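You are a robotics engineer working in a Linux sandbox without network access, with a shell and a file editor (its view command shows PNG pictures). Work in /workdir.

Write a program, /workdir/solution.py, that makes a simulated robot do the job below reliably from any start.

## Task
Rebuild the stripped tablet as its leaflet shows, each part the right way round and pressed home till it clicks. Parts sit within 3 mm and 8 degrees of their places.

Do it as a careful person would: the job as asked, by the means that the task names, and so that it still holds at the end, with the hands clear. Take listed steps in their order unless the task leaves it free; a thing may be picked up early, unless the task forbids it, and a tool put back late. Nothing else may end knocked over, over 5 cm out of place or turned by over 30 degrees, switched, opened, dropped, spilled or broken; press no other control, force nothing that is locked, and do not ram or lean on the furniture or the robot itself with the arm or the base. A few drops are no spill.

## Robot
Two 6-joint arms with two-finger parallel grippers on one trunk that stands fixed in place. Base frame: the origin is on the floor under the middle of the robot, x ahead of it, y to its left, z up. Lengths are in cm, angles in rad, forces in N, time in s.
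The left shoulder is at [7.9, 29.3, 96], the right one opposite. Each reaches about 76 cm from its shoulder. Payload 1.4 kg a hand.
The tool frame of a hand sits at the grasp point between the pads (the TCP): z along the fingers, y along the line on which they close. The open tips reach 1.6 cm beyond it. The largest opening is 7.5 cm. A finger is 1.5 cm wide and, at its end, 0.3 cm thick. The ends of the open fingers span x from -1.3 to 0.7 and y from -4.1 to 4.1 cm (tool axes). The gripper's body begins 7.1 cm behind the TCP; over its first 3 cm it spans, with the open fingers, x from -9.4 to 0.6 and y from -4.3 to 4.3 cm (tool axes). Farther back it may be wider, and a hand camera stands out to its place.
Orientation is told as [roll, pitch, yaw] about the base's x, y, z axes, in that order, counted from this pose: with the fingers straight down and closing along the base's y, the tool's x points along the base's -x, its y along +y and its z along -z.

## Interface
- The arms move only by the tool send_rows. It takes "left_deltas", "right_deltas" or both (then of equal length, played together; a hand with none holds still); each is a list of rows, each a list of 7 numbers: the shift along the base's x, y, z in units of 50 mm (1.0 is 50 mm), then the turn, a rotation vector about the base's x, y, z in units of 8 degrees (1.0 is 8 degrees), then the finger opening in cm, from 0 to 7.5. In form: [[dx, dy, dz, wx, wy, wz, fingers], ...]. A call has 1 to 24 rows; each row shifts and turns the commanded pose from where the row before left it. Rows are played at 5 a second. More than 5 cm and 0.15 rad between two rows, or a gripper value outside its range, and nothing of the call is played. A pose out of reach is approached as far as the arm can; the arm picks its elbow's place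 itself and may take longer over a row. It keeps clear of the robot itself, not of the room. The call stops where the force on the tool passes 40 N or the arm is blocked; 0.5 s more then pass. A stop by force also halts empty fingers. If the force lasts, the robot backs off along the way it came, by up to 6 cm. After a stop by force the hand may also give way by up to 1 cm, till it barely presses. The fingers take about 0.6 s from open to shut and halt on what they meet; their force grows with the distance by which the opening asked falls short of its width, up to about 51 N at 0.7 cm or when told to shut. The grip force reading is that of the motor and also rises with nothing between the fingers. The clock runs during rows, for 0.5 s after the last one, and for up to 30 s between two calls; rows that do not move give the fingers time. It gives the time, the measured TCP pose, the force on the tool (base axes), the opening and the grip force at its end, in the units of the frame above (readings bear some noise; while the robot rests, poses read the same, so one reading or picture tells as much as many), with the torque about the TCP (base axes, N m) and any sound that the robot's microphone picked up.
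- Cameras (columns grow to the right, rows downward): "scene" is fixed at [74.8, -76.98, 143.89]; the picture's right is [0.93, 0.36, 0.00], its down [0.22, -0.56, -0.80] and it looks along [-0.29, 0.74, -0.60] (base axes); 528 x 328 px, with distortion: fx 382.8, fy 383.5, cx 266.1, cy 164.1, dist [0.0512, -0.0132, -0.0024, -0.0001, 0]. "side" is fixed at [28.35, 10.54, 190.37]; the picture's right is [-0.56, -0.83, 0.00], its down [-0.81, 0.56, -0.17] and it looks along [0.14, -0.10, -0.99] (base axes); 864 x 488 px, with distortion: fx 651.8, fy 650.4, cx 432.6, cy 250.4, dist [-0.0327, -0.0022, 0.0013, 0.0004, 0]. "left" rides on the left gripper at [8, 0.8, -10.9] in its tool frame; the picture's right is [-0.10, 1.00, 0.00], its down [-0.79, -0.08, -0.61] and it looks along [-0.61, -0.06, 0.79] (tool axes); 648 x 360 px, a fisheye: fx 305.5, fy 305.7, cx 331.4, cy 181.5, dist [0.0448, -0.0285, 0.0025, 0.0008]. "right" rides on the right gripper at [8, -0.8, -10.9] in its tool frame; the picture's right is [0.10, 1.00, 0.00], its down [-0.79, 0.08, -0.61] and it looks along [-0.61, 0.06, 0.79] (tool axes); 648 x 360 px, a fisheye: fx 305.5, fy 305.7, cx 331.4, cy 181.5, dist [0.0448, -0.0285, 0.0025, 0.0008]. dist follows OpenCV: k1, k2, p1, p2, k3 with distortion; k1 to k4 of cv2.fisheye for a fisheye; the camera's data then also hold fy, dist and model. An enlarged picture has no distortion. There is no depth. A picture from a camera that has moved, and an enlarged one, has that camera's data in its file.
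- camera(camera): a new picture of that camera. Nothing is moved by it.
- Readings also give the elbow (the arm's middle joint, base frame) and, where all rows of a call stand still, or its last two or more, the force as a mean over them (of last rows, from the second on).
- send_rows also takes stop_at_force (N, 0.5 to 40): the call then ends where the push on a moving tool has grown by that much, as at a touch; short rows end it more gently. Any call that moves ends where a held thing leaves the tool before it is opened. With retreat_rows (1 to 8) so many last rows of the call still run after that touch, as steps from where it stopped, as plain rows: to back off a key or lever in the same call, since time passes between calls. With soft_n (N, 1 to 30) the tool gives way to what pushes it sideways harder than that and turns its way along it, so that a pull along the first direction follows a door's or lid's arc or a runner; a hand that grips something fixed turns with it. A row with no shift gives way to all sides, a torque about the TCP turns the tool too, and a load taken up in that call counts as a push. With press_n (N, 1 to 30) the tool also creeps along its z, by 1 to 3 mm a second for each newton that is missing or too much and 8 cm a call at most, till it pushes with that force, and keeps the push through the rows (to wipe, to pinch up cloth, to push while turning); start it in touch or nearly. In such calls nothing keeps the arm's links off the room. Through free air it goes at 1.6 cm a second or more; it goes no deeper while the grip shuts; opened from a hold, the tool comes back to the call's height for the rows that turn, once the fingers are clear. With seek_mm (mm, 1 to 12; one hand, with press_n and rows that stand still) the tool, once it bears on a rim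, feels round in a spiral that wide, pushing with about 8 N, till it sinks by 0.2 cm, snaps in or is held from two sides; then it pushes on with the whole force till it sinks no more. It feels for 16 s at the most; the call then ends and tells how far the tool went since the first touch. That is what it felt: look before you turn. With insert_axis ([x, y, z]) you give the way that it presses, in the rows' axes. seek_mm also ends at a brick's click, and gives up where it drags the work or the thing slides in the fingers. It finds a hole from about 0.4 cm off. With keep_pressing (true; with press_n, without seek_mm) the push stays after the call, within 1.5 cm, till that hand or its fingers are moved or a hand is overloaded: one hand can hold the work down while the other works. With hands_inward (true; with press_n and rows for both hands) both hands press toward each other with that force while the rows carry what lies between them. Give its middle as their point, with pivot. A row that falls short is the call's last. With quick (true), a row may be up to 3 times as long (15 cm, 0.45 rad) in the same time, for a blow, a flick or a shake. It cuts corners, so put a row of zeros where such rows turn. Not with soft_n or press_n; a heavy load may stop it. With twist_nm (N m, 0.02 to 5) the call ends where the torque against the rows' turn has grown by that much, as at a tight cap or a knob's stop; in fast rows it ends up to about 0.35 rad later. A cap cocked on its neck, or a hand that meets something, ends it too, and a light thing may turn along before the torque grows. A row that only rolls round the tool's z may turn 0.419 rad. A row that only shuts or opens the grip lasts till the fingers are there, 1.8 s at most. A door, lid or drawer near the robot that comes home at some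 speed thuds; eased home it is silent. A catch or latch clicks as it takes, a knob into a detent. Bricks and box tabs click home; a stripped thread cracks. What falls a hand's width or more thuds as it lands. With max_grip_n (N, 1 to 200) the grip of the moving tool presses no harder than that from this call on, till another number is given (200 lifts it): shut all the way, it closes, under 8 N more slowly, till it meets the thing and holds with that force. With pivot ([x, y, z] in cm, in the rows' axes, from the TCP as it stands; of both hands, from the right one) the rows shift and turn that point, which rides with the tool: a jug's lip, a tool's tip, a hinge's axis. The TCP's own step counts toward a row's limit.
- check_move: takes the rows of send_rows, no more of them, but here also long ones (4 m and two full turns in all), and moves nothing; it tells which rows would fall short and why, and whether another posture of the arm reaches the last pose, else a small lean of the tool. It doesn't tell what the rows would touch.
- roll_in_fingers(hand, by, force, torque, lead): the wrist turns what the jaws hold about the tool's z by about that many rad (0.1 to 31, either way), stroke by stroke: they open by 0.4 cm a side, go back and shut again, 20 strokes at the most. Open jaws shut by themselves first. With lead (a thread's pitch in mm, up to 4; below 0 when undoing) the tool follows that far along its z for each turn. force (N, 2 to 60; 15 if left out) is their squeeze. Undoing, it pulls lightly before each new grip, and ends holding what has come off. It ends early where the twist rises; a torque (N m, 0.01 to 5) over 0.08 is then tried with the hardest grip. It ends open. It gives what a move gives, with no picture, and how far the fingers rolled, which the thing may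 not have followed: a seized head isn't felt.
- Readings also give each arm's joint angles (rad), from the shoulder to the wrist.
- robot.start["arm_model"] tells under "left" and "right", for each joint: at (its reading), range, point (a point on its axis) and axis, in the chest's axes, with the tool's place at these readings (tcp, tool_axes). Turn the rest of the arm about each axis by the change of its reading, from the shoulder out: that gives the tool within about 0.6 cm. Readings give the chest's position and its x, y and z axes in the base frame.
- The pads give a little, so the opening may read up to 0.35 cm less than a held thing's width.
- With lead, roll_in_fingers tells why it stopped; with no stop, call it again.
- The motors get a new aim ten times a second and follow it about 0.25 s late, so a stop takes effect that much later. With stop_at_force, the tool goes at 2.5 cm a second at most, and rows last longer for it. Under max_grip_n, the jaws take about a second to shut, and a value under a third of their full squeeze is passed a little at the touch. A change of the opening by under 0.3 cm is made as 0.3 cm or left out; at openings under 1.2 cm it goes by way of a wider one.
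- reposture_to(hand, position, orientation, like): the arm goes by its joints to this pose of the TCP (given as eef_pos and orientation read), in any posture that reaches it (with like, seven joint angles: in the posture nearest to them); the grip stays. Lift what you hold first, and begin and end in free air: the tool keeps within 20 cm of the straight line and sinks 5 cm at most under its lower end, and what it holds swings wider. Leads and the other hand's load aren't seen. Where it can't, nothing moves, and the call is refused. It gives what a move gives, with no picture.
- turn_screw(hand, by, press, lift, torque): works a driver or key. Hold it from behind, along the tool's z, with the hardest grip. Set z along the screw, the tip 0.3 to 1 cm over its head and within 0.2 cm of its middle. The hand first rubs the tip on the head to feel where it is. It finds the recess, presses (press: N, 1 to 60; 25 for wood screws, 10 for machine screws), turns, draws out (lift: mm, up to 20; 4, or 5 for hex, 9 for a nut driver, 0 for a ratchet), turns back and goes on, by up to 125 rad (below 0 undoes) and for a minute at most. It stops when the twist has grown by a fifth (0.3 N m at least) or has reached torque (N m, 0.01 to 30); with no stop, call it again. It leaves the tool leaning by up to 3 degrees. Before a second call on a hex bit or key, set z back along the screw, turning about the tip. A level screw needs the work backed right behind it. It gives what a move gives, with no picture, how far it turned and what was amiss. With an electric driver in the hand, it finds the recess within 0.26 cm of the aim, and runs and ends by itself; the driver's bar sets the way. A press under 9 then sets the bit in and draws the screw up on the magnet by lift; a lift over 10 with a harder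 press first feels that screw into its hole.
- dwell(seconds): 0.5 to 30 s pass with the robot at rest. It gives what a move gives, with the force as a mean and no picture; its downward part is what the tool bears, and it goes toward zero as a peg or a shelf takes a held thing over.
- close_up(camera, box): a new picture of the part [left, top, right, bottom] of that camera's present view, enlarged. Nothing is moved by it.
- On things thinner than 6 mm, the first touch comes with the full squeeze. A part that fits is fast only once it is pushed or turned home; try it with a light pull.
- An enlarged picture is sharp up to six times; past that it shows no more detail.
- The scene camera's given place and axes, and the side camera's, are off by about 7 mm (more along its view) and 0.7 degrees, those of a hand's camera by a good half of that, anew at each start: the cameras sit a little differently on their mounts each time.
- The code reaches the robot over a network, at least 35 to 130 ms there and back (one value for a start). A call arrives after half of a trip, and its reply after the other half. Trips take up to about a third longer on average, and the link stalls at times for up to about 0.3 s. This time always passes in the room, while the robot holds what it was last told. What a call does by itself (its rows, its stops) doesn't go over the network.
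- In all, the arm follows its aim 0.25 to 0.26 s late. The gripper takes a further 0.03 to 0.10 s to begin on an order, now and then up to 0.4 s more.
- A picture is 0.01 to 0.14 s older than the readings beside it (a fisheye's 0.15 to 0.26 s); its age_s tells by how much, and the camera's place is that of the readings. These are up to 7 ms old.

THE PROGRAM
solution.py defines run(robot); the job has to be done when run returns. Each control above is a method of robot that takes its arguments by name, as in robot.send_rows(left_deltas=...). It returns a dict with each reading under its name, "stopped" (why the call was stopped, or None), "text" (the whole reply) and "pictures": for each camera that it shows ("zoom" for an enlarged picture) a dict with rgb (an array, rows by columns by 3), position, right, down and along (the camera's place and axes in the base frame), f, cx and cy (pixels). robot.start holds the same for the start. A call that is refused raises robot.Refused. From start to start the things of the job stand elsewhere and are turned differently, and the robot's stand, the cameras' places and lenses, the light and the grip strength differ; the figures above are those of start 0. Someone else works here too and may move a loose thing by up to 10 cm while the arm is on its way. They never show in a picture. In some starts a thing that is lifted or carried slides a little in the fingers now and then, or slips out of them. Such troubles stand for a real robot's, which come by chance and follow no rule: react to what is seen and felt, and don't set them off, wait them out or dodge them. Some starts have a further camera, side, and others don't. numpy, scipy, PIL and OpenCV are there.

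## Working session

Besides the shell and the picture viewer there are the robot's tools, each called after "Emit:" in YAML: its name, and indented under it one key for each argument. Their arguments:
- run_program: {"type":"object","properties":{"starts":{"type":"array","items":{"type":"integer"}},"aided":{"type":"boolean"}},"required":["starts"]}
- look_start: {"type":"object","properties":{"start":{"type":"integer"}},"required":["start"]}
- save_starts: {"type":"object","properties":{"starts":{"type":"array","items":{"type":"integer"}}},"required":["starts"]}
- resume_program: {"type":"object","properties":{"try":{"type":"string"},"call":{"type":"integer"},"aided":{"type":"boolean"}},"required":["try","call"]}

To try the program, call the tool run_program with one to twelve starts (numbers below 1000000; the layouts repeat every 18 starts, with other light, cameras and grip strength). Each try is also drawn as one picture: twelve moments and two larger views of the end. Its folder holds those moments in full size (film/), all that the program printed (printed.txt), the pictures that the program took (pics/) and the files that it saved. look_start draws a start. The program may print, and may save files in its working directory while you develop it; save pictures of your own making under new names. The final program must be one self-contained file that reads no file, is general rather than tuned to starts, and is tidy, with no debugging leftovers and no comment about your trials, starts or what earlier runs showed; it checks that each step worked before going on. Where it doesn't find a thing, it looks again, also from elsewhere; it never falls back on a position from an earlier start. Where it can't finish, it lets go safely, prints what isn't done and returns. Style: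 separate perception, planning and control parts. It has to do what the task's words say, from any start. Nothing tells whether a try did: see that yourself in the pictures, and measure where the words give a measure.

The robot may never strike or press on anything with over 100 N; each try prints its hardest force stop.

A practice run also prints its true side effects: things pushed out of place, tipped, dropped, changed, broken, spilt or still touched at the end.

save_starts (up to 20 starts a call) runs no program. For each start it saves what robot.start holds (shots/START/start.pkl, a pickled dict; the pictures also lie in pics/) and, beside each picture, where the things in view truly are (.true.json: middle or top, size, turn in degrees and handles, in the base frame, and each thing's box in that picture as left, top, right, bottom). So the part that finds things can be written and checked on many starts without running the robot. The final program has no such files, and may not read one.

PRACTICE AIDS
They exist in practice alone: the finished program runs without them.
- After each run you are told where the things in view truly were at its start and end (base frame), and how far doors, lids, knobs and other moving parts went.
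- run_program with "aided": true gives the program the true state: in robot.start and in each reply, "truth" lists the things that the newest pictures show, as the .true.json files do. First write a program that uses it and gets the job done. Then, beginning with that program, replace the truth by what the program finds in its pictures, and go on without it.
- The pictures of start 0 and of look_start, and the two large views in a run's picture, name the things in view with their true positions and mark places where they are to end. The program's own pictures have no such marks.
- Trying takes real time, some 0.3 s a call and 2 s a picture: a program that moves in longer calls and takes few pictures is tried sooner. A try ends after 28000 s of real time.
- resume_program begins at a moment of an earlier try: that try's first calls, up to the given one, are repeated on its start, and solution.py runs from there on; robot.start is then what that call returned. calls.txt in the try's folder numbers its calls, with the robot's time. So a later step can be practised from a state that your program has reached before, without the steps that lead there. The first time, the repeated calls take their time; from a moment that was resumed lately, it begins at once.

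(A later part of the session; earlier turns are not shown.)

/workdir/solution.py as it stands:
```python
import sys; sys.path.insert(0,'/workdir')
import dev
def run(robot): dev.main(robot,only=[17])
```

```bash
cd /workdir && wc -l src/* && cat build.py && cat src/00_head* src/10_catalogue*
```

```text
   101 src/00_head.py
   271 src/10_catalogue.py
   424 src/20_vision.py
   175 src/25_scene.py
    82 src/30_kinematics.py
   222 src/35_planner.py
   203 src/40_arm.py
   326 src/50_skills.py
   281 src/60_job.py
  2085 total
"""python build.py            -> core.py (with DEV lines)
python build.py final      -> also solution.py (self-contained)
python build.py dev "k=v"  -> also solution.py stub calling dev.main(robot, k=v)"""
import glob,sys,re
src=''.join(open(f).read() for f in sorted(glob.glob('/workdir/src/*.py')))
open('/workdir/core.py','w').write(src.rstrip()+'\n')
if len(sys.argv)>1 and sys.argv[1]=='final':
    out='\n'.join(l for l in src.split('\n') if not l.endswith('# DEV'))
    out=re.sub(r'\n+(# =====+\n# \w)',r'\n\n\n\1',out).rstrip()+'\n'
    compile(out,'solution.py','exec'); open('/workdir/solution.py','w').write(out); print(len(out.split('\n')),'lines')
if len(sys.argv)>1 and sys.argv[1]=='dev':
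    open('/workdir/solution.py','w').write("import sys; sys.path.insert(0,'/workdir')\nimport dev\ndef run(robot): dev.main(robot,%s)\n"%(sys.argv[2] if len(sys.argv)>2 else ''))
"""Rebuild the stripped tablet in the order of its leaflet.

Layout of this file
  geometry    rigid transforms
  catalogue   shape, print and seat of every part, and the order of the leaflet
  perception  pictures, search and edge fitting of the catalogue's models
  planning    arm kinematics, choice of hand and grip
  control     friction-aware arm motion, looking, picking, placing, pressing
  job         the leaflet's steps with their checks and retries

Lengths are in cm, angles in rad, forces in N.
"""
import itertools
from collections import namedtuple

import cv2
import numpy as np
from scipy.linalg import block_diag
from scipy.spatial.transform import Rotation


# ============================================================================
# Geometry
# ============================================================================

def pose(xyz=(0, 0, 0), rot=None):
    """A 4x4 transform from a position and a rotation matrix."""
    T = np.eye(4)
    T[:3, 3] = xyz
    if rot is not None:
        T[:3, :3] = rot
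    return T


def turn(rotvec):
    return cv2.Rodrigues(np.asarray(rotvec, float))[0]


def rotvec(R):
    return Rotation.from_matrix(R[:3, :3]).as_rotvec()


def flat(x, y, z=0.0, yaw=0.0):
    """The pose of a thing that lies level."""
    return pose((x, y, z), turn((0, 0, yaw)))


def inv(T):
    return pose(-T[:3, :3].T @ T[:3, 3], T[:3, :3].T)


def apply(T, points):
    return np.asarray(points, float) @ T[:3, :3].T + T[:3, 3]


def step(xi):
    """A small motion (shift, rotation vector) as a transform."""
    return pose(xi[:3], turn(xi[3:]))


def unstep(T):
    return np.r_[T[:3, 3], rotvec(T)]


def wrap(angle):
    return (angle + np.pi) % (2 * np.pi) - np.pi


def yaw_of(T):
    return np.arctan2(T[1, 0] - T[0, 1], T[0, 0] + T[1, 1])


def tilt_of(T):
    return np.arccos(np.clip(T[2, 2], -1, 1))


def levelled(T, z=None):
    return flat(T[0, 3], T[1, 3], T[2, 3] if z is None else z, yaw_of(T))


def lifted(T, height):
    return flat(0, 0, height) @ T


def apart(A, B):
    """Distance between two poses as seen from above."""
    return np.linalg.norm(A[:2, 3] - B[:2, 3])


def unit(v):
    return v / np.maximum(np.linalg.norm(v, axis=-1, keepdims=True), 1e-9)


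class Setback(Exception):
    """A step did not go as meant; the job takes stock and tries again."""
def TRACE(*args): pass  # DEV
def LOG(*args): pass  # DEV
def MOTION(*args): pass  # DEV
def REPORT(*args): pass  # DEV
def TRUTH(*args): pass  # DEV
def CHECKPOINT(*args): pass  # DEV

# ============================================================================
# Catalogue
# ============================================================================
# A model is a pile of upright prisms in painting order; a print is a prism of
# no height. Its frame lies at the middle of its underside, turned as in the
# leaflet: x to the right, y towards the main board's end, z up.

Block = namedtuple("Block", "outline foot z0 z1 colour shiny")

BLACK, DARK, SILVER, WHITE = (35, 35, 37), (66, 66, 70), (190, 190, 190), (215, 212, 208)
GOLD, ORANGE, RED, YELLOW = (200, 170, 75), (195, 100, 35), (180, 50, 48), (195, 170, 55)
GREEN, BLUE, PURPLE = (55, 125, 72), (55, 92, 150), (118, 68, 145)
GREY, WALL, MAT, BENCH = (165, 165, 165), (46, 46, 48), (52, 98, 94), (195, 190, 170)

WALL_TOP = 0.125        # height of the guide walls round a seat


def rounded(x, y, w, h, r=0.0):
    """Anticlockwise outline of a rectangle with rounded corners."""
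    if r == 0:
        return np.array([(x + w / 2, y + h / 2), (x - w / 2, y + h / 2),
                         (x - w / 2, y - h / 2), (x + w / 2, y - h / 2)])
    rx, ry = min(r, w / 2), min(r, h / 2)
    count = 3 if r < 0.2 else 5 if r < 1.5 else 10
    points = []
    for k, (sx, sy) in enumerate(((1, 1), (-1, 1), (-1, -1), (1, -1))):
        for a in np.linspace(k, k + 1, count) * np.pi / 2:
            points.append((x + sx * (w / 2 - rx) + rx * np.cos(a),
                           y + sy * (h / 2 - ry) + ry * np.sin(a)))
    points = np.array(points)
    return points[np.linalg.norm(points - np.roll(points, 1, 0), axis=1) > 1e-6]


def box(x, y, w, h, z0, z1, colour, r=0.0, shiny=False):
    outline = rounded(x, y, w, h, r)
    return Block(outline, outline, z0, z1, colour, shiny)


def mark(x, y, w, h, z, colour, r=0.0):
    return box(x, y, w, h, z, z, colour, r)


def fence(x, y, w, h, z0, z1, bevel, colour):
    """The bevelled guide walls round a seat; long sides have only their ends walled."""
    walls, outer = [], 0.095 + bevel
    for side, (length, across, order) in itertools.product((-1, 1), ((w, h, 1), (h, w, -1))):
        for at, run in [(0, length)] if length < 2.4 else [(length / 2 - 0.3, 0.6), (0.3 - length / 2, 0.6)]:
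            top, foot = (rounded(*np.add((x, y), (at, side * (across / 2 + outer - thick / 2))[::order]),
                                 *(run, thick)[::order]) for thick in (0.055, 0.055 + bevel))
            walls.append(Block(top, foot, z0, z1, colour, False))
    return walls


class Model:
    """Blocks, with points along their edges for fitting and a relief for keeping clear."""

    CELL = 0.05

    def __init__(self, blocks, level=0.0):
        self.blocks = blocks
        self.level = level      # it is painted over whatever lies lower than this above its underside
        rows = []
        for index, b in enumerate(blocks):
            for lower, (outline, z) in enumerate([(b.outline, b.z1), (b.foot, b.z0)][:1 + (b.z1 > b.z0)]):
                for start, end in zip(outline, np.roll(outline, -1, 0)):
                    length = np.linalg.norm(end - start)
                    count = max(1, int(length / 0.1))
                    at = start + np.outer((np.arange(count) + 0.5) / count, end - start)
                    rest = (z, *(end - start) / length, 0, index, lower)
                    rows.append(np.c_[at, np.tile(rest, (count, 1))])
        rows = np.vstack(rows)
        self.points, self.tangents = rows[:, :3], rows[:, 3:6]
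        self.owner, self.lower = rows[:, 6].astype(int), rows[:, 7] > 0
        self.shiny = np.array([b.shiny for b in blocks])[self.owner]
        self.low, self.high = self.points.min(0), self.points.max(0)
        self.size = self.high - self.low
        self.radius = np.linalg.norm(self.points[:, :2], axis=1).max()
        self.corners = np.c_[rounded(0, 0, *self.size[:2]), np.zeros(4)]
        self.relief = np.full((self.size[1::-1] / self.CELL).astype(int) + 5, -9, np.float32)
        for b in blocks:
            cv2.fillConvexPoly(self.relief, self.cells(b.foot).astype(np.int32), b.z1)

    def cells(self, points):
        return np.round((points[:, :2] - self.low[:2]) / self.CELL).astype(int) + 2

    def height(self, points):
        """The top surface's height over each point; far below where there is none."""
        column, row = np.clip(self.cells(points), 0, np.array(self.relief.shape[::-1]) - 1).T
        return self.relief[row, column]


def main_board():
    top = 0.28
    return Model([box(0, 0, 9.2, 4.0, 0, 0.23, (50, 103, 62), 0.2),
                  mark(0, 0, 5.8, 3.8, top, (38, 92, 52)),
                  mark(-1.39, 0.53, 1.63, 1.22, top, BLACK), mark(1.8, 0.57, 1.05, 1.15, top, BLACK),
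                  mark(0, -1.25, 1.3, 0.55, top, GOLD),
                  *fence(-1.4, 0.6, 2.6, 2.2, top, 0.33, 0.04, SILVER),
                  *fence(1.8, 0.6, 1.8, 2.2, top, 0.33, 0.04, SILVER)])


def socket_board():
    return Model([box(0, 0, 4.4, 1.6, 0, 0.21, BLUE, 0.1), mark(0, 0.43, 1.02, 0.47, 0.22, GOLD),
                  box(0, -0.43, 0.85, 0.66, 0.21, 0.5, SILVER, 0.05, True)])


def shield_can(w):
    holes = [mark(i * w * 0.228, j * 0.5, w * 0.092, 0.2, 0.29, (55, 55, 60), 1.0)
             for i in (-1, 0, 1) for j in (-1, 0, 1)]
    return Model([box(0, 0, w - 0.02, 2.17, 0, 0.25, SILVER, 0.08, True), *holes])


def heat_sink():
    copper = (190, 108, 55)
    outer_fins = [box(0, side * 1.01, 5.54, 0.17, 0.14, 0.3, copper) for side in (-1, 1)]
    return Model([box(0, 0, 5.6, 2.2, 0, 0.14, copper, 0.08), *outer_fins])


def ribbon():
    top = 0.34
    corners = np.array([(0, 4.3), (-0.42, 3.45), (0.42, 3.45)])
    arrow = Block(corners, corners, top, top, WHITE, False)
    return Model([box(0, -5.0, 1.4, 0.7, 0, top, BLACK), box(0, 5.0, 1.4, 0.7, 0, top, DARK, 0, True),
                  box(0, 0, 1.2, 9.3, top - 0.03, top, (180, 100, 32)), arrow])


def modem():
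    return Model([box(0, 0, 2.2, 3.0, 0, 0.15, (45, 78, 135), 0.1),
                  box(0, 0.3, 2.1, 2.3, 0.15, 0.38, (145, 145, 145), 0.08, True),
                  mark(0, 0.29, 1.9, 2.0, 0.41, WHITE), mark(0.02, 0.02, 0.8, 0.88, 0.41, (85, 85, 85))])


def selfie_camera():
    return Model([box(0, 0, 1.1, 1.6, 0, 0.52, PURPLE, 0.1), mark(0, 0.2, 0.34, 0.34, 0.54, WHITE, 1.0),
                  mark(0, -0.58, 0.92, 0.36, 0.54, (175, 100, 65))])


def rear_camera():
    return Model([box(0, 0, 1.4, 1.9, 0, 0.7, BLACK, 0.1), mark(0, -0.72, 1.22, 0.36, 0.7, (185, 110, 68))])


def motor():
    return Model([box(0, 0, 1.3, 1.3, 0, 0.46, RED, 0.65), mark(0, 0, 1.0, 1.0, 0.47, SILVER, 0.5)])


def headphone_socket():
    return Model([box(0, 0, 1.6, 1.0, 0, 0.57, GREEN, 0.1), mark(0.48, 0, 0.42, 0.82, 0.59, (220, 200, 100))])


def antenna():
    top, copper = 0.54, (175, 135, 65)
    trace = [(-1.15, 0.03, 0.11, 0.6), (-0.86, 0.27, 0.68, 0.11), (-0.56, 0, 0.11, 0.64),
             (-0.29, -0.27, 0.64, 0.11), (-0.02, 0, 0.11, 0.64), (0.26, 0.27, 0.66, 0.11)]
    return Model([box(0, 0, 2.8, 1.0, 0, top, (205, 200, 190), 0.1), mark(0.98, 0, 0.52, 0.52, top, RED, 0.26),
                  *[mark(*t, top, copper) for t in trace]])


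def speaker():
    top = 0.73
    slots = [mark(0, 0.19 + 0.232 * k, 1.1, 0.11, top, BLACK) for k in range(6)]
    return Model([box(0, 0, 2.0, 3.6, 0, 0.7, (45, 45, 45), 0.15), mark(0, 0.75, 1.55, 1.65, top, SILVER, 0.3),
                  *slots, mark(-0.36, -1.39, 0.37, 0.36, top, GOLD), mark(0.36, -1.39, 0.37, 0.36, top, GOLD)])


def battery():
    top = 0.64
    return Model([box(0, 0, 5.6, 8.4, 0, top, (185, 183, 182), 0.15, True),
                  mark(0, 3.94, 5.42, 0.33, top, YELLOW), mark(0, -3.94, 5.42, 0.33, top, YELLOW),
                  mark(0, 3.95, 1.6, 0.5, top, RED), mark(1.52, 2.62, 1.31, 1.31, top, (115, 113, 112))])


def cover():
    top = 0.88
    feet = [mark(sx * 10.78, sy * 6.8, 2.0, 2.0, 0.99, ORANGE, 0.7) for sx, sy in ((-1, -1), (1, -1), (1, 1))]
    posts = [box(0, sy * 2.62, 2.0, 0.8, 1.05, 2.38, ORANGE, 0.1) for sy in (-1, 1)]
    return Model([box(0, 0, 24, 16, 0, top, DARK, 1.2), *feet, mark(-11.13, 7.1, 1.2, 1.2, 0.99, ORANGE, 0.4),
                  mark(-9.2, 5.71, 1.7, 1.72, 1.02, SILVER, 0.85), mark(-9.2, 5.71, 1.3, 1.3, 1.04, BLACK, 0.65),
                  mark(0, 0, 6.86, 6.86, 0.99, (40, 40, 43), 3.42), *posts,
                  box(0, 0, 2.36, 6.18, 2.38, 3.11, ORANGE, 0.2)], top)


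MODELS = {
    "main board": main_board(), "socket board": socket_board(),
    "large can": shield_can(2.6), "small can": shield_can(1.8),
    "heat sink": heat_sink(), "ribbon": ribbon(), "modem": modem(),
    "selfie camera": selfie_camera(), "rear camera": rear_camera(),
    "motor": motor(), "headphone socket": headphone_socket(),
    "antenna": antenna(), "speaker": speaker(), "battery": battery(), "cover": cover(),
}

# Parts that look the same after this much of a turn.
SYMMETRY = {"large can": np.pi, "small can": np.pi, "heat sink": np.pi, "motor": 0.01}

# How a part is handled: the height of the fingertips above its underside,
# the size of what they close on, and where it is pressed home.
Handling = namedtuple("Handling", "tips size spots", defaults=(None, ((0, 0),)))
HANDLING = {
    "main board": Handling(-0.12), "socket board": Handling(-0.12, spots=((0, -0.4),)),
    "large can": Handling(-0.12), "small can": Handling(-0.12), "heat sink": Handling(-0.12),
    "ribbon": Handling(0.0, spots=((0, 0), (0, 5.0), (0, -5.0))),
    "modem": Handling(-0.06), "selfie camera": Handling(0.14), "rear camera": Handling(0.25),
    "motor": Handling(0.1), "headphone socket": Handling(0.17), "antenna": Handling(0.15),
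    "speaker": Handling(0.25), "battery": Handling(0.24),
    "cover": Handling(1.9, (2.36, 6.18), ((0, 0), (-8, -3), (8, 3))),
}

# The leaflet's steps in order: the kind of part, the middle of its underside
# in the shell (whose frame lies on its floor), and the colour that marks it.
# Those of ON_MAIN_BOARD follow that board's play in its own seat.
Seat = namedtuple("Seat", "kind at colour")
SEATS = [
    Seat("main board", (0, 5.4, 0), GREEN), Seat("socket board", (0, -6.6, 0), BLUE),
    Seat("large can", (-1.4, 6.0, 0.23), None), Seat("small can", (1.8, 6.0, 0.23), None),
    Seat("heat sink", (0, 6.0, 0.55), None),
    Seat("ribbon", (0, -1.05, 0.27), None),
    Seat("modem", (-9.4, 1.4, 0), WHITE), Seat("selfie camera", (-6.4, 6.2, 0), PURPLE),
    Seat("rear camera", (-9.2, 5.6, 0), BLACK),
    Seat("motor", (8.4, -1.0, 0), RED), Seat("headphone socket", (10.6, 0.2, 0), GREEN),
    Seat("antenna", (7.4, 6.6, 0), (205, 190, 145)), Seat("antenna", (9.6, 3.6, 0), (205, 190, 145)),
    Seat("speaker", (-9.2, -5.0, 0), BLACK), Seat("speaker", (9.2, -5.0, 0), BLACK),
    Seat("battery", (-4.0, -1.2, 0), YELLOW), Seat("battery", (4.0, -1.2, 0), YELLOW),
    Seat("cover", (0, 0, 0.13), None),
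]
ON_MAIN_BOARD = "large can", "small can", "heat sink"

PROUD = 0.11            # a part stands this far above its seat till it clicks
MAT_TOP = 74.2          # height of the work mat
SHELL_FLOOR = 0.35      # the shell's floor above the mat
TRAY_FLOOR = 0.45       # a tray's floor above the mat
PEDESTAL = 0.72         # a part on its pedestal above the tray's floor


def shell():
    blocks = [box(0, 0, 24, 16, -SHELL_FLOOR, 0.13, WALL, 1.2), mark(0, 0, 23.56, 15.56, 0.02, GREY, 1.0)]
    for seat in SEATS:
        if seat.colour:
            (x, y, _), (w, h, _) = seat.at, MODELS[seat.kind].size
            blocks += [mark(x, y, 0.6 * w, 0.6 * h, 0, seat.colour), *fence(x, y, w, h, 0, WALL_TOP, 0.095, WALL)]
    for side in (-1, 1):        # the clips for the cover
        blocks += [box(side * 11.68, y, 0.2, 1.0, 0, 0.32, WALL) for y in (-2.18, 5.82)]
        blocks += [box(side * 5.54, y, 1.0, 0.2, 0, 0.32, WALL) for y in (-7.7, 7.67)]
    return Model(blocks, -9)


def tray(rows):
    """A tray's model and its pedestals as (kind, x, y); parts lie 3 cm apart in centred rows."""
    sizes = [np.array([MODELS[kind].size[:2] for kind in row]) for row in rows]
    widths = [s[:, 0].sum() + 3 * (len(s) - 1) for s in sizes]
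    depth = sum(s[:, 1].max() + 3 for s in sizes) - 3
    blocks, places = [box(0, 0, max(widths) + 1.6, depth + 1.6, -0.33, 0, GREY, 0.5)], []
    y = -depth / 2
    for row, size, width in zip(rows, sizes, widths):
        x, middle = -width / 2, y + size[:, 1].max() / 2
        for kind, (w, h) in zip(row, size):
            places.append((kind, x + w / 2, middle))
            foot = max(w - 1, 0.7 * w), max(h - 1, 0.7 * h)
            blocks.append(box(x + w / 2, middle, *foot, 0, PEDESTAL - 0.05, (58, 98, 138)))
            x += w + 3
        y += size[:, 1].max() + 3
    return Model(blocks, -9), places


MODELS["shell"] = shell()
TRAYS = {}
MODELS["large tray"], TRAYS["large tray"] = tray([
    ["large can", "small can", "heat sink", "modem"], ["main board", "socket board", "motor"],
    ["battery", "battery", "ribbon"]])
MODELS["small tray"], TRAYS["small tray"] = tray([
    ["rear camera", "selfie camera", "headphone socket", "antenna"], ["speaker", "speaker", "antenna"]])
```

```bash
cd /workdir && cat src/20_vision*
```

```text
# ============================================================================
# Perception
# ============================================================================
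# Bodies are (model, pose) pairs. Everything here works in the camera's frame
# unless a camera pose is passed along.

class Picture:
    """A picture with its lens. `hidden` marks pixels that the fingers cover."""

    def __init__(self, data):
        self.rgb = np.asarray(data["rgb"]).astype(np.float32)
        self.shape = self.rgb.shape[:2]
        self.f = np.array([data["f"], data.get("fy", data["f"])], float)
        self.c = np.array([data["cx"], data["cy"]], float)
        self.lens = data.get("model")
        self.dist = np.array(data["dist"], float) if self.lens else None
        axes = np.c_[data["right"], data["down"], data["along"]]
        self.told = pose(data["position"], Rotation.from_matrix(axes).as_matrix())
        self.hidden = np.zeros(self.shape, bool)
        self._levels = {}

    def project(self, points):
        points = np.asarray(points, float)
        xy = points[..., :2] / np.maximum(points[..., 2:], 0.5)
        r2 = (xy ** 2).sum(-1, keepdims=True)
        if self.lens == "fisheye":
            r = np.sqrt(r2) + 1e-9
            a = np.arctan(r)
            xy = xy * a * np.polyval(np.r_[self.dist[3::-1], 1], np.minimum(a, 1.25) ** 2) / r
        elif self.lens:
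            k1, k2, p1, p2, k3 = self.dist
            r2, x, y = np.minimum(r2, 1.5), xy[..., :1], xy[..., 1:]
            xy = xy * np.polyval([k3, k2, k1, 1], r2) + np.concatenate(
                [2 * p1 * x * y + p2 * (r2 + 2 * x * x), p1 * (r2 + 2 * y * y) + 2 * p2 * x * y], -1)
        return xy * self.f + self.c

    def shows(self, uv, margin=0):
        """Which pixels lie in the picture and clear of the fingers."""
        h, w = self.shape
        u, v = uv[..., 0], uv[..., 1]
        inside = (u >= margin) & (v >= margin) & (u < w - 1 - margin) & (v < h - 1 - margin)
        return inside & ~self.hidden[np.clip(v, 0, h - 1).astype(int), np.clip(u, 0, w - 1).astype(int)]

    def blurred(self, scale):
        if scale not in self._levels:
            self._levels[scale] = cv2.GaussianBlur(self.rgb, (0, 0), 0.8 * scale)
        return self._levels[scale]


def sample(image, uv, interpolation=cv2.INTER_LINEAR):
    """The image's values at an array of pixel places."""
    grid = uv.reshape(len(uv), -1, 2).astype(np.float32)
    out = cv2.remap(image, grid, None, interpolation, borderMode=cv2.BORDER_REPLICATE)
    return out.reshape(uv.shape[:-1] + image.shape[2:])


def render(bodies, project, shape, background=MAT):
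    """Paint bodies from the lowest up. Returns colours and, per pixel, the
    number of the face that shows: 2 * block for a top, one more for a side."""
    colours = np.empty(shape + (3,), np.float32)
    colours[:] = background
    faces = np.full(shape, -1, np.float32)
    firsts = np.cumsum([0] + [len(model.blocks) for model, _ in bodies])

    def paint(uv, colour, face):
        outline = np.round(np.clip(uv, -4000, 4000) * 16).astype(np.int32)
        cv2.fillConvexPoly(colours, outline, colour, shift=4)
        cv2.fillConvexPoly(faces, outline, float(face), shift=4)

    up = min(bodies, key=lambda body: body[0].level)[1][:3, 2]
    for k in np.argsort([up @ T[:3, 3] + model.level for model, T in bodies], kind="stable"):
        model, T = bodies[k]
        for index, b in enumerate(model.blocks, firsts[k]):
            n = len(b.outline)
            points = apply(T, np.c_[np.r_[b.outline, b.foot], np.repeat([b.z1, b.z0], n)])
            if points[:, 2].max() < 1:
                continue
            uv = project(points)
            if (uv.max(0) < 0).any() or (uv.min(0) > shape[::-1]).any():
                continue
            if b.z1 > b.z0:
                hull = cv2.convexHull(uv.astype(np.float32))[:, 0]
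                paint(hull, tuple(0.55 * v for v in b.colour), 2 * index + 1)
            paint(uv[:n], b.colour, 2 * index)
    return colours, faces


Edges = namedtuple("Edges", "points normals places strength body")
Fit = namedtuple("Fit", "pose score count covariance shares")


def find_edges(picture, group, context, scale, reach):
    """Where the picture shows the edges that the group's bodies should make.

    For each visible edge point, up to three places along its normal (as
    normal . pixel) at which the colour changes in the expected way."""
    shape = tuple(int(np.ceil(n / scale)) for n in picture.shape)
    colours, faces = render(group + context, lambda p: picture.project(p) / scale, shape)
    parts, first = [], 0
    for k, (model, T) in enumerate(group):
        per_point = 0.1 * picture.f[0] / max(np.linalg.norm(T[:3, 3]), 8.0)
        every = slice(None, None, max(1, int(round(3.5 * scale / per_point))))
        parts.append(np.c_[apply(T, model.points[every]), model.tangents[every] @ T[:3, :3].T,
                           2 * (first + model.owner[every]) + model.lower[every], model.shiny[every],
                           np.full(len(model.points[every]), k)])
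        first += len(model.blocks)
    rows = np.vstack(parts)
    uv = picture.project(rows[:, :3])
    keep = (rows[:, 2] > 2) & picture.shows(uv, 2 * scale)
    rows, uv = rows[keep], uv[keep]
    if len(rows) < 4:
        return None
    along = unit(picture.project(rows[:, :3] + 0.01 * rows[:, 3:6]) - uv)
    normals = np.c_[-along[:, 1], along[:, 0]]
    probe = uv[:, None] / scale + normals[:, None] * np.array([-1.2, 1.9])[:, None]
    face, colour = sample(faces, probe, cv2.INTER_NEAREST), sample(colours, probe, cv2.INTER_NEAREST)
    change = colour[:, 1] - colour[:, 0]
    contrast = np.linalg.norm(change, axis=1)
    any_sign = (face[:, 1] < 0) | (rows[:, 7] > 0)
    own = (face[:, 0] == rows[:, 6]) | (face[:, 0] == rows[:, 6] + 1) & (rows[:, 6] % 2 == 0)
    keep = own & (face[:, 1] != face[:, 0]) & (any_sign | (contrast > 38))
    keep &= picture.shows(uv + 3 * scale * normals) & picture.shows(uv - 3 * scale * normals)
    if keep.sum() < 4:
        return None
    rows, uv, along, normals, change, any_sign = (a[keep] for a in (rows, uv, along, normals, change, any_sign))

    offsets = np.arange(-reach - 2, reach + 3) * scale
    grid = (uv[:, None, None] + normals[:, None, None] * offsets[:, None, None]
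            + along[:, None, None] * (np.array([-1.3, 0, 1.3]) * scale)[:, None])
    profile = sample(picture.blurred(scale), grid).mean(2)
    slope = profile[:, 2:] - profile[:, :-2]
    size = np.linalg.norm(slope, axis=2)
    agree = (slope * unit(change)[:, None]).sum(2)
    response = np.where(any_sign[:, None], size, np.maximum(agree, 0))
    left, mid, right = response[:, :-2], response[:, 1:-1], response[:, 2:]
    peak = (mid > left) & (mid >= right) & (mid > 9) & (mid > 0.55 * size[:, 1:-1])
    peak &= mid > 0.25 * mid.max(1, keepdims=True)
    shift = 0.5 * (left - right) / np.minimum(left - 2 * mid + right, -1e-6)
    best = np.argsort(-mid * peak, axis=1)[:, :3]
    places = np.take_along_axis(offsets[2:-2] + shift * scale, best, 1) + (uv * normals).sum(1)[:, None]
    strength = np.take_along_axis(np.minimum(mid / 30, 1) * peak, best, 1)
    return Edges(rows[:, :3], normals, places, strength, rows[:, 8].astype(int))


def fit(picture, group, pivot, sigma, context=(), slack=0.3, start=None):
    """Move a rigid group of bodies till its edges lie on the picture's.

    The group's poses are given relative to the frame `pivot`, whose expected
    pose in the camera's frame is known to `sigma` (three shifts and three
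    turns in that frame). `slack` is how far off the first guess may look, in
    cm. The result holds the fitted pivot, the share of edges that matched (in
    all and per body), their number and the remaining uncertainty."""
    T = pivot if start is None else start
    prior = np.diag(1 / np.square(sigma))
    pixels = slack * picture.f[0] / np.linalg.norm((T @ group[0][1])[:3, 3])
    scales = [s for s in (8, 4, 2) if pixels > 3 * s]
    stages = [(s, 7, 4.0) for s in scales] + [(1, 7, 3.0), (1, 4, 1.2)]
    for scale, reach, width in stages:
        edges = find_edges(picture, [(m, T @ P) for m, P in group], list(context), scale, reach)
        if edges is None:
            return Fit(T, 0.0, 0, np.diag(np.square(sigma)), np.zeros(len(group)))
        local = apply(inv(T), edges.points)
        for tolerance in np.geomspace(width, 0.9, 6) * scale:
            points = apply(T, local)
            uv = picture.project(points)
            gaps = edges.places - (uv * edges.normals).sum(1)[:, None]
            weights = edges.strength / (1 + (gaps / tolerance) ** 2) ** 2
            choice = weights.argmax(1)[:, None]
            gap, weight = np.take_along_axis(gaps, choice, 1)[:, 0], np.take_along_axis(weights, choice, 1)[:, 0]
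            pull = np.stack([((picture.project(points + 0.01 * axis) - uv) * edges.normals).sum(1) / 0.01
                             for axis in T[:3, :3].T], 1)
            J = np.c_[pull, np.cross(local, pull)]
            weight = weight / (1.5 * scale) ** 2
            information = J.T @ (J * weight[:, None]) + prior
            T = T @ step(np.linalg.solve(information, J.T @ (weight * gap) - prior @ unstep(inv(pivot) @ T)))
    hit = ((np.abs(gaps) < 1.5) & (edges.strength > 0)).any(1)
    shares = np.array([hit[edges.body == k].mean() if (edges.body == k).sum() > 5 else np.nan
                       for k in range(len(group))])
    return Fit(T, hit.mean(), int(hit.sum()), np.linalg.inv(information), shares)


def edge_field(rgb, floor):
    """Colour gradients of about unit length, with hue weighed above brightness."""
    log = np.log(cv2.GaussianBlur(rgb, (0, 0), 1.0) + 25)
    channels = cv2.transform(log, np.array([[0.33, 0.34, 0.33], [1.4, -1.4, 0], [0.6, 0.6, -1.2]]))
    gx, gy = (cv2.Sobel(channels, cv2.CV_32F, dx, 1 - dx, scale=1 / 8) for dx in (1, 0))
    size = np.sqrt((gx ** 2 + gy ** 2).sum(2, keepdims=True) + floor ** 2)
    return gx / size, gy / size


def unsigned(gx, gy):
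    """An edge field's directions with their angles doubled, so that either contrast counts alike."""
    return np.dstack([(gx ** 2 - gy ** 2).sum(2), 2 * (gx * gy).sum(2)])


def search(picture, camera, group, centre, reach, yaws, density, count=3, on_mat=True, ignore=False):
    """Likely poses of a level group within `reach` of `centre` (its frame's place in the
    base frame), best first, as (score, pose). `ignore` marks pixels that don't count."""
    radius = max(model.radius + np.linalg.norm(P[:2, 3]) for model, P in group) + 3 / density
    model, P = group[0]
    plane = centre[2] + P[2, 3] + model.blocks[0].z1
    eye, view = camera[:3, 3], inv(camera)
    half, span = int(radius * density) + 1, int(reach * density) + 1
    axis = np.arange(-half - span, half + span + 1) / density
    ground = np.stack(np.broadcast_arrays(centre[0] + axis[:, None], centre[1] + axis, plane), -1)
    points = apply(view, ground)
    uv = picture.project(points)
    seen = picture.shows(uv) & (points[..., 2] > 2)
    if not seen.any():
        return []
    shrink = picture.f[0] / np.median(np.linalg.norm(points[seen], axis=1)) / density
    top = sample(picture.blurred(max(1, int(0.5 * shrink))), uv)
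    seen = cv2.erode(seen.astype(np.float32), np.ones((5, 5)))
    seen *= 1 - 0.8 * sample(np.zeros(picture.shape, np.float32) + ignore, uv)
    field = edge_field(top, 0.025)
    field = [g * seen[..., None] for g in (*field, unsigned(*field))]

    def onto_plane(points):
        rays = points @ camera[:3, :3].T
        spot = eye[:2] + rays[:, :2] * (plane - eye[2]) / np.minimum(rays[:, 2:], -0.1)
        return ((spot - centre[:2]) * density + half)[:, ::-1] * 2 + 0.5

    found, size = [], 2 * half + 1
    for yaw in yaws:
        T = view @ flat(*centre, yaw)
        colours, faces = render([(m, T @ P) for m, P in group], onto_plane, (2 * size, 2 * size))
        template = edge_field(cv2.resize(colours, (size, size), interpolation=cv2.INTER_AREA), 0.04)
        if not on_mat:      # on unknown ground the outline may have any contrast
            inside = cv2.resize((faces >= 0).astype(np.float32), (size, size), interpolation=cv2.INTER_AREA)
            outline = unsigned(*edge_field(np.dstack([60 + 120 * inside] * 3), 0.08))
            template = [g * cv2.erode(inside, np.ones((5, 5)))[..., None] for g in template] + [outline]
        energy = sum((g ** 2).sum(2) for g in template)
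        match = sum(cv2.matchTemplate(a, b, cv2.TM_CCORR) for a, b in zip(field, template))
        match /= cv2.matchTemplate(seen, energy, cv2.TM_CCORR) + 0.25 * energy.sum()
        for _ in range(min(count, 4)):
            i, j = np.unravel_index(match.argmax(), match.shape)
            found.append((1.25 * match[i, j], flat(centre[0] + (i - span) / density,
                                                   centre[1] + (j - span) / density, centre[2], yaw)))
            cv2.circle(match, (int(j), int(i)), int(0.4 * half) + 1, -1.0, -1)
    found.sort(key=lambda item: -item[0])
    distinct = []
    for score, T in found:
        if all(apart(T, U) > 0.4 * radius or abs(wrap(yaw_of(T) - yaw_of(U))) > 0.6 for _, U in distinct):
            distinct.append((score, T))
        if len(distinct) == count:
            break
    return distinct


def outlines(picture, bodies):
    """The pixels on and next to the edges of some bodies."""
    faces, kernel = render(bodies, picture.project, picture.shape)[1], np.ones((7, 7))
    return cv2.dilate(faces, kernel) != cv2.erode(faces, kernel)


def likeness(picture, model, T):
    """How well the colours on a body's top match the picture's, from 0 to 1."""
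    _, faces = render([(model, T)], picture.project, picture.shape)
    faces[picture.hidden] = -1
    ratios, areas = [], []
    for colour in sorted({b.colour for b in model.blocks}):
        tops = [2 * k for k, b in enumerate(model.blocks) if b.colour == colour]
        pixels = picture.rgb[np.isin(faces, tops)]
        if len(pixels) >= 12:
            ratios.append(np.log((np.median(pixels, 0) + 30) / np.add(colour, 30)))
            areas.append(len(pixels))
    if not ratios:
        return 0.0
    ratios, weights = np.array(ratios), np.power(areas, 0.25)
    light = ratios.mean(1)
    tint = np.linalg.norm(ratios - light[:, None], axis=1)
    light -= np.clip(np.average(light, weights=weights), -0.35, 0.35)
    return float(np.exp(-np.average((tint / 0.3) ** 2 + (light / 0.5) ** 2, weights=weights)))


# The hand's frame has the tool's axes and lies midway between the fingertips,
# at the corner that faces the camera. FINGER holds one finger's corners in it.
HAND = pose((0.5, 0, 1.6))
FINGER_END = 0.95       # width of a finger's flat end
FINGER_ROUNDING = 0.11  # how far that end lies beyond the outline that the camera sees
FINGER = np.array([(x, y, z) for z, near, far, thick in ((0.05, 0.06, -1.0, 0.33), (-8.7, 0.3, -9.9, 2.5))
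                   for x in (near, far) for y in (-0.04, thick)])
PALM = np.array(list(itertools.product((0.3, -10.0), (-6.5, 6.5), (-8.5, -12.0))))


def hide_hand(picture, mount, width):
    """Mark what the fingers and the palm cover, for a camera at `mount` in the hand."""
    mask = np.zeros(picture.shape, np.uint8)
    for corners in ((FINGER + (0, width / 2, 0)) * (1, side, 1) for side in (-1, 1)):
        paint_hull(mask, picture, apply(inv(mount), corners))
    paint_hull(mask, picture, apply(inv(mount), PALM))
    picture.hidden = cv2.dilate(mask, np.ones((5, 5))) > 0


def paint_hull(mask, picture, corners):
    share = np.linspace(0, 1, 5)[:, None, None, None]
    points = (share * corners[:, None] + (1 - share) * corners).reshape(-1, 3)
    uv = np.clip(picture.project(points), -3000, 3000).astype(np.int32)
    cv2.fillConvexPoly(mask, cv2.convexHull(uv), 1)


def find_fingertips(pictures, mount, width):
    """The camera's true place in the hand, from pictures of the open fingers over
    different ground: only the fingers are dark in all of them. None if they don't show."""
    picture = pictures[0]
    bright = cv2.GaussianBlur(np.max([p.rgb[..., 1] for p in pictures], 0), (0, 0), 0.7)
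    rays = []
    for side in (-1, 1):
        tip = picture.project(apply(inv(mount), (0, side * width / 2, 0)))
        for reach, up in ((90, 1), (40, 4)):
            corner = tip.round().astype(int) - reach
            patch = cv2.getRectSubPix(bright, (2 * reach + 1,) * 2, (corner + reach).tolist())
            patch = cv2.resize(patch, None, fx=up, fy=up, interpolation=cv2.INTER_CUBIC)
            low, high = np.percentile(patch, (2, 60))
            _, labels = cv2.connectedComponents((patch < (low + high) / 2).astype(np.uint8))
            if high < 1.5 * low or not labels[-1].any():
                return None
            finger = labels == np.bincount(labels[-1][labels[-1] > 0]).argmax()
            top = np.flatnonzero(finger.any(1))[0]
            rows = np.arange(top + 7 * up, top + 21 * up)
            if top == 0 or rows[-1] >= len(finger):
                return None
            inner = [np.flatnonzero(finger[row])[0 if side > 0 else -1] - 0.5 * side for row in rows]
            tip = np.array([np.polyval(np.polyfit(rows, inner, 1), top) + 0.5, top]) / up - 0.5 + corner
        rays.append(mount[:3, :3] @ np.r_[(tip - picture.c) / picture.f, 1])
    depths = np.linalg.lstsq(np.c_[-rays[0], rays[1]], (0, width, 0), rcond=None)[0]
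    place = -(depths[0] * rays[0] + depths[1] * rays[1]) / 2 - (0, 0, FINGER_ROUNDING)
    skew = np.linalg.norm(depths[1] * rays[1] - depths[0] * rays[0] - (0, width, 0))
    return pose(place, mount[:3, :3]) if np.linalg.norm(place - mount[:3, 3]) < 2.5 and skew < 0.15 else None


class Anchor:
    """The frame of something that mostly stays put: a first guess of its pose, and
    how far off that may be, which grows whenever the thing may have been pushed."""

    SIGMA = np.array((1.5, 1.5, 0.1, 0.001, 0.001, 0.05))

    def __init__(self, guess):
        self.pose, self.variance = guess, 1.0

    def jolt(self, distance):
        self.variance += (distance / self.SIGMA[0]) ** 2


class Belief:
    """How far a hand truly lies from where its motors read it.

    A Gaussian process over the sightings of anchors: steady offsets of the joints,
    the hand and the base, a part that changes with posture, a part that drifts
    from look to look, and the error of each anchor's own guess."""

    JOINT, HAND, BASE = (0.01, 0.01, 0.015, 0.02, 0.02, 0.04), (0.4,) * 3 + (0.04,) * 3, (0.3,) * 3 + (0.005,) * 3
    POSTURE, DRIFT = np.repeat([0.3, 0.008], 3), np.repeat([0.08, 0.004], 3)
    MEMORY = 60

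    def __init__(self, chain):
        self.chain, self.sightings, self.looks = chain, [], 0

    def _describe(self, q, anchor):
        hand = self.chain.forward(q) @ HAND
        steady = np.hstack([self.chain.jacobian(q) * self.JOINT,
                            np.kron(np.eye(2), hand[:3, :3]) * self.HAND, np.diag(self.BASE)])
        own = np.eye(6)
        own[:3, 3:] = np.cross(np.eye(3), hand[:3, 3] - anchor.pose[:3, 3]).T
        return q, self.looks, anchor, anchor.variance, steady, own * anchor.SIGMA

    def _kernel(self, these, those):
        q, t, anchor, variance, steady, own = zip(*these)
        q2, t2, anchor2, variance2, steady2, own2 = zip(*those)
        distance = np.linalg.norm(np.array(q)[:, None] - np.array(q2), axis=2)
        later = np.abs(np.subtract.outer(t, t2))
        same = np.array([[a is b for b in anchor2] for a in anchor]) * np.minimum.outer(variance, variance2)
        return (np.vstack(steady) @ np.vstack(steady2).T
                + np.kron(same, np.ones((6, 6))) * (np.vstack(own) @ np.vstack(own2).T)
                + np.kron(np.exp(-distance ** 2 / 0.5), np.diag(self.POSTURE ** 2))
                + np.kron(np.exp(-later / 3 - distance / 0.4), np.diag(self.DRIFT ** 2)))

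    def note(self, q, anchor, hand, covariance):
        """At the joint angles q the hand was seen at `hand`, taking the anchor's guess as true."""
        self.looks += 1
        read = self.chain.forward(q) @ HAND
        error = np.r_[hand[:3, 3] - read[:3, 3], rotvec(hand[:3, :3] @ read[:3, :3].T)]
        if len(self.sightings) >= self.MEMORY:
            angles = np.array([s[0][0] for s in self.sightings])
            gaps = np.linalg.norm(angles[:, None] - angles, axis=2) + np.tril(np.full((len(angles),) * 2, 9.0))
            del self.sightings[gaps[:-10].min(1).argmin()]
        self.sightings.append((self._describe(q, anchor), error, covariance))
        inputs, errors, noises = zip(*self.sightings)
        self.precision = np.linalg.inv(self._kernel(inputs, inputs) + block_diag(*noises))
        self.weights = self.precision @ np.concatenate(errors)

    def knows(self, anchor):
        return any(inputs[2] is anchor for inputs, _, _ in self.sightings)

    def error(self, q, anchor):
        if not self.sightings:
            return np.zeros(6)
        return self._kernel([self._describe(q, anchor)], [s[0] for s in self.sightings]) @ self.weights

    def doubt(self, q, anchor):
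        """The standard deviation that is left in the error."""
        this = [self._describe(q, anchor)]
        covariance = self._kernel(this, this)
        if self.sightings:
            cross = self._kernel(this, [s[0] for s in self.sightings])
            covariance -= cross @ self.precision @ cross.T
        return np.sqrt(np.abs(np.diag(covariance)) + self.DRIFT ** 2)

    def hand(self, q, anchor):
        error, read = self.error(q, anchor), self.chain.forward(q) @ HAND
        return pose(read[:3, 3] + error[:3], turn(error[3:]) @ read[:3, :3])

    def tool(self, hand, anchor, rounds=3, q=None):
        """The tool pose that the motors read when the hand is at a pose, or that they
        would read if the error stayed as it is at the angles q."""
        tool = hand @ inv(HAND)
        for _ in range(rounds if q is None else 1):
            error = self.error(self.chain.inverse(tool)[0] if q is None else q, anchor)
            tool = pose(hand[:3, 3] - error[:3], turn(-error[3:]) @ hand[:3, :3]) @ inv(HAND)
        return tool

    def joints(self, hand, anchor):
        return self.chain.solve(self.tool(hand, anchor))
```

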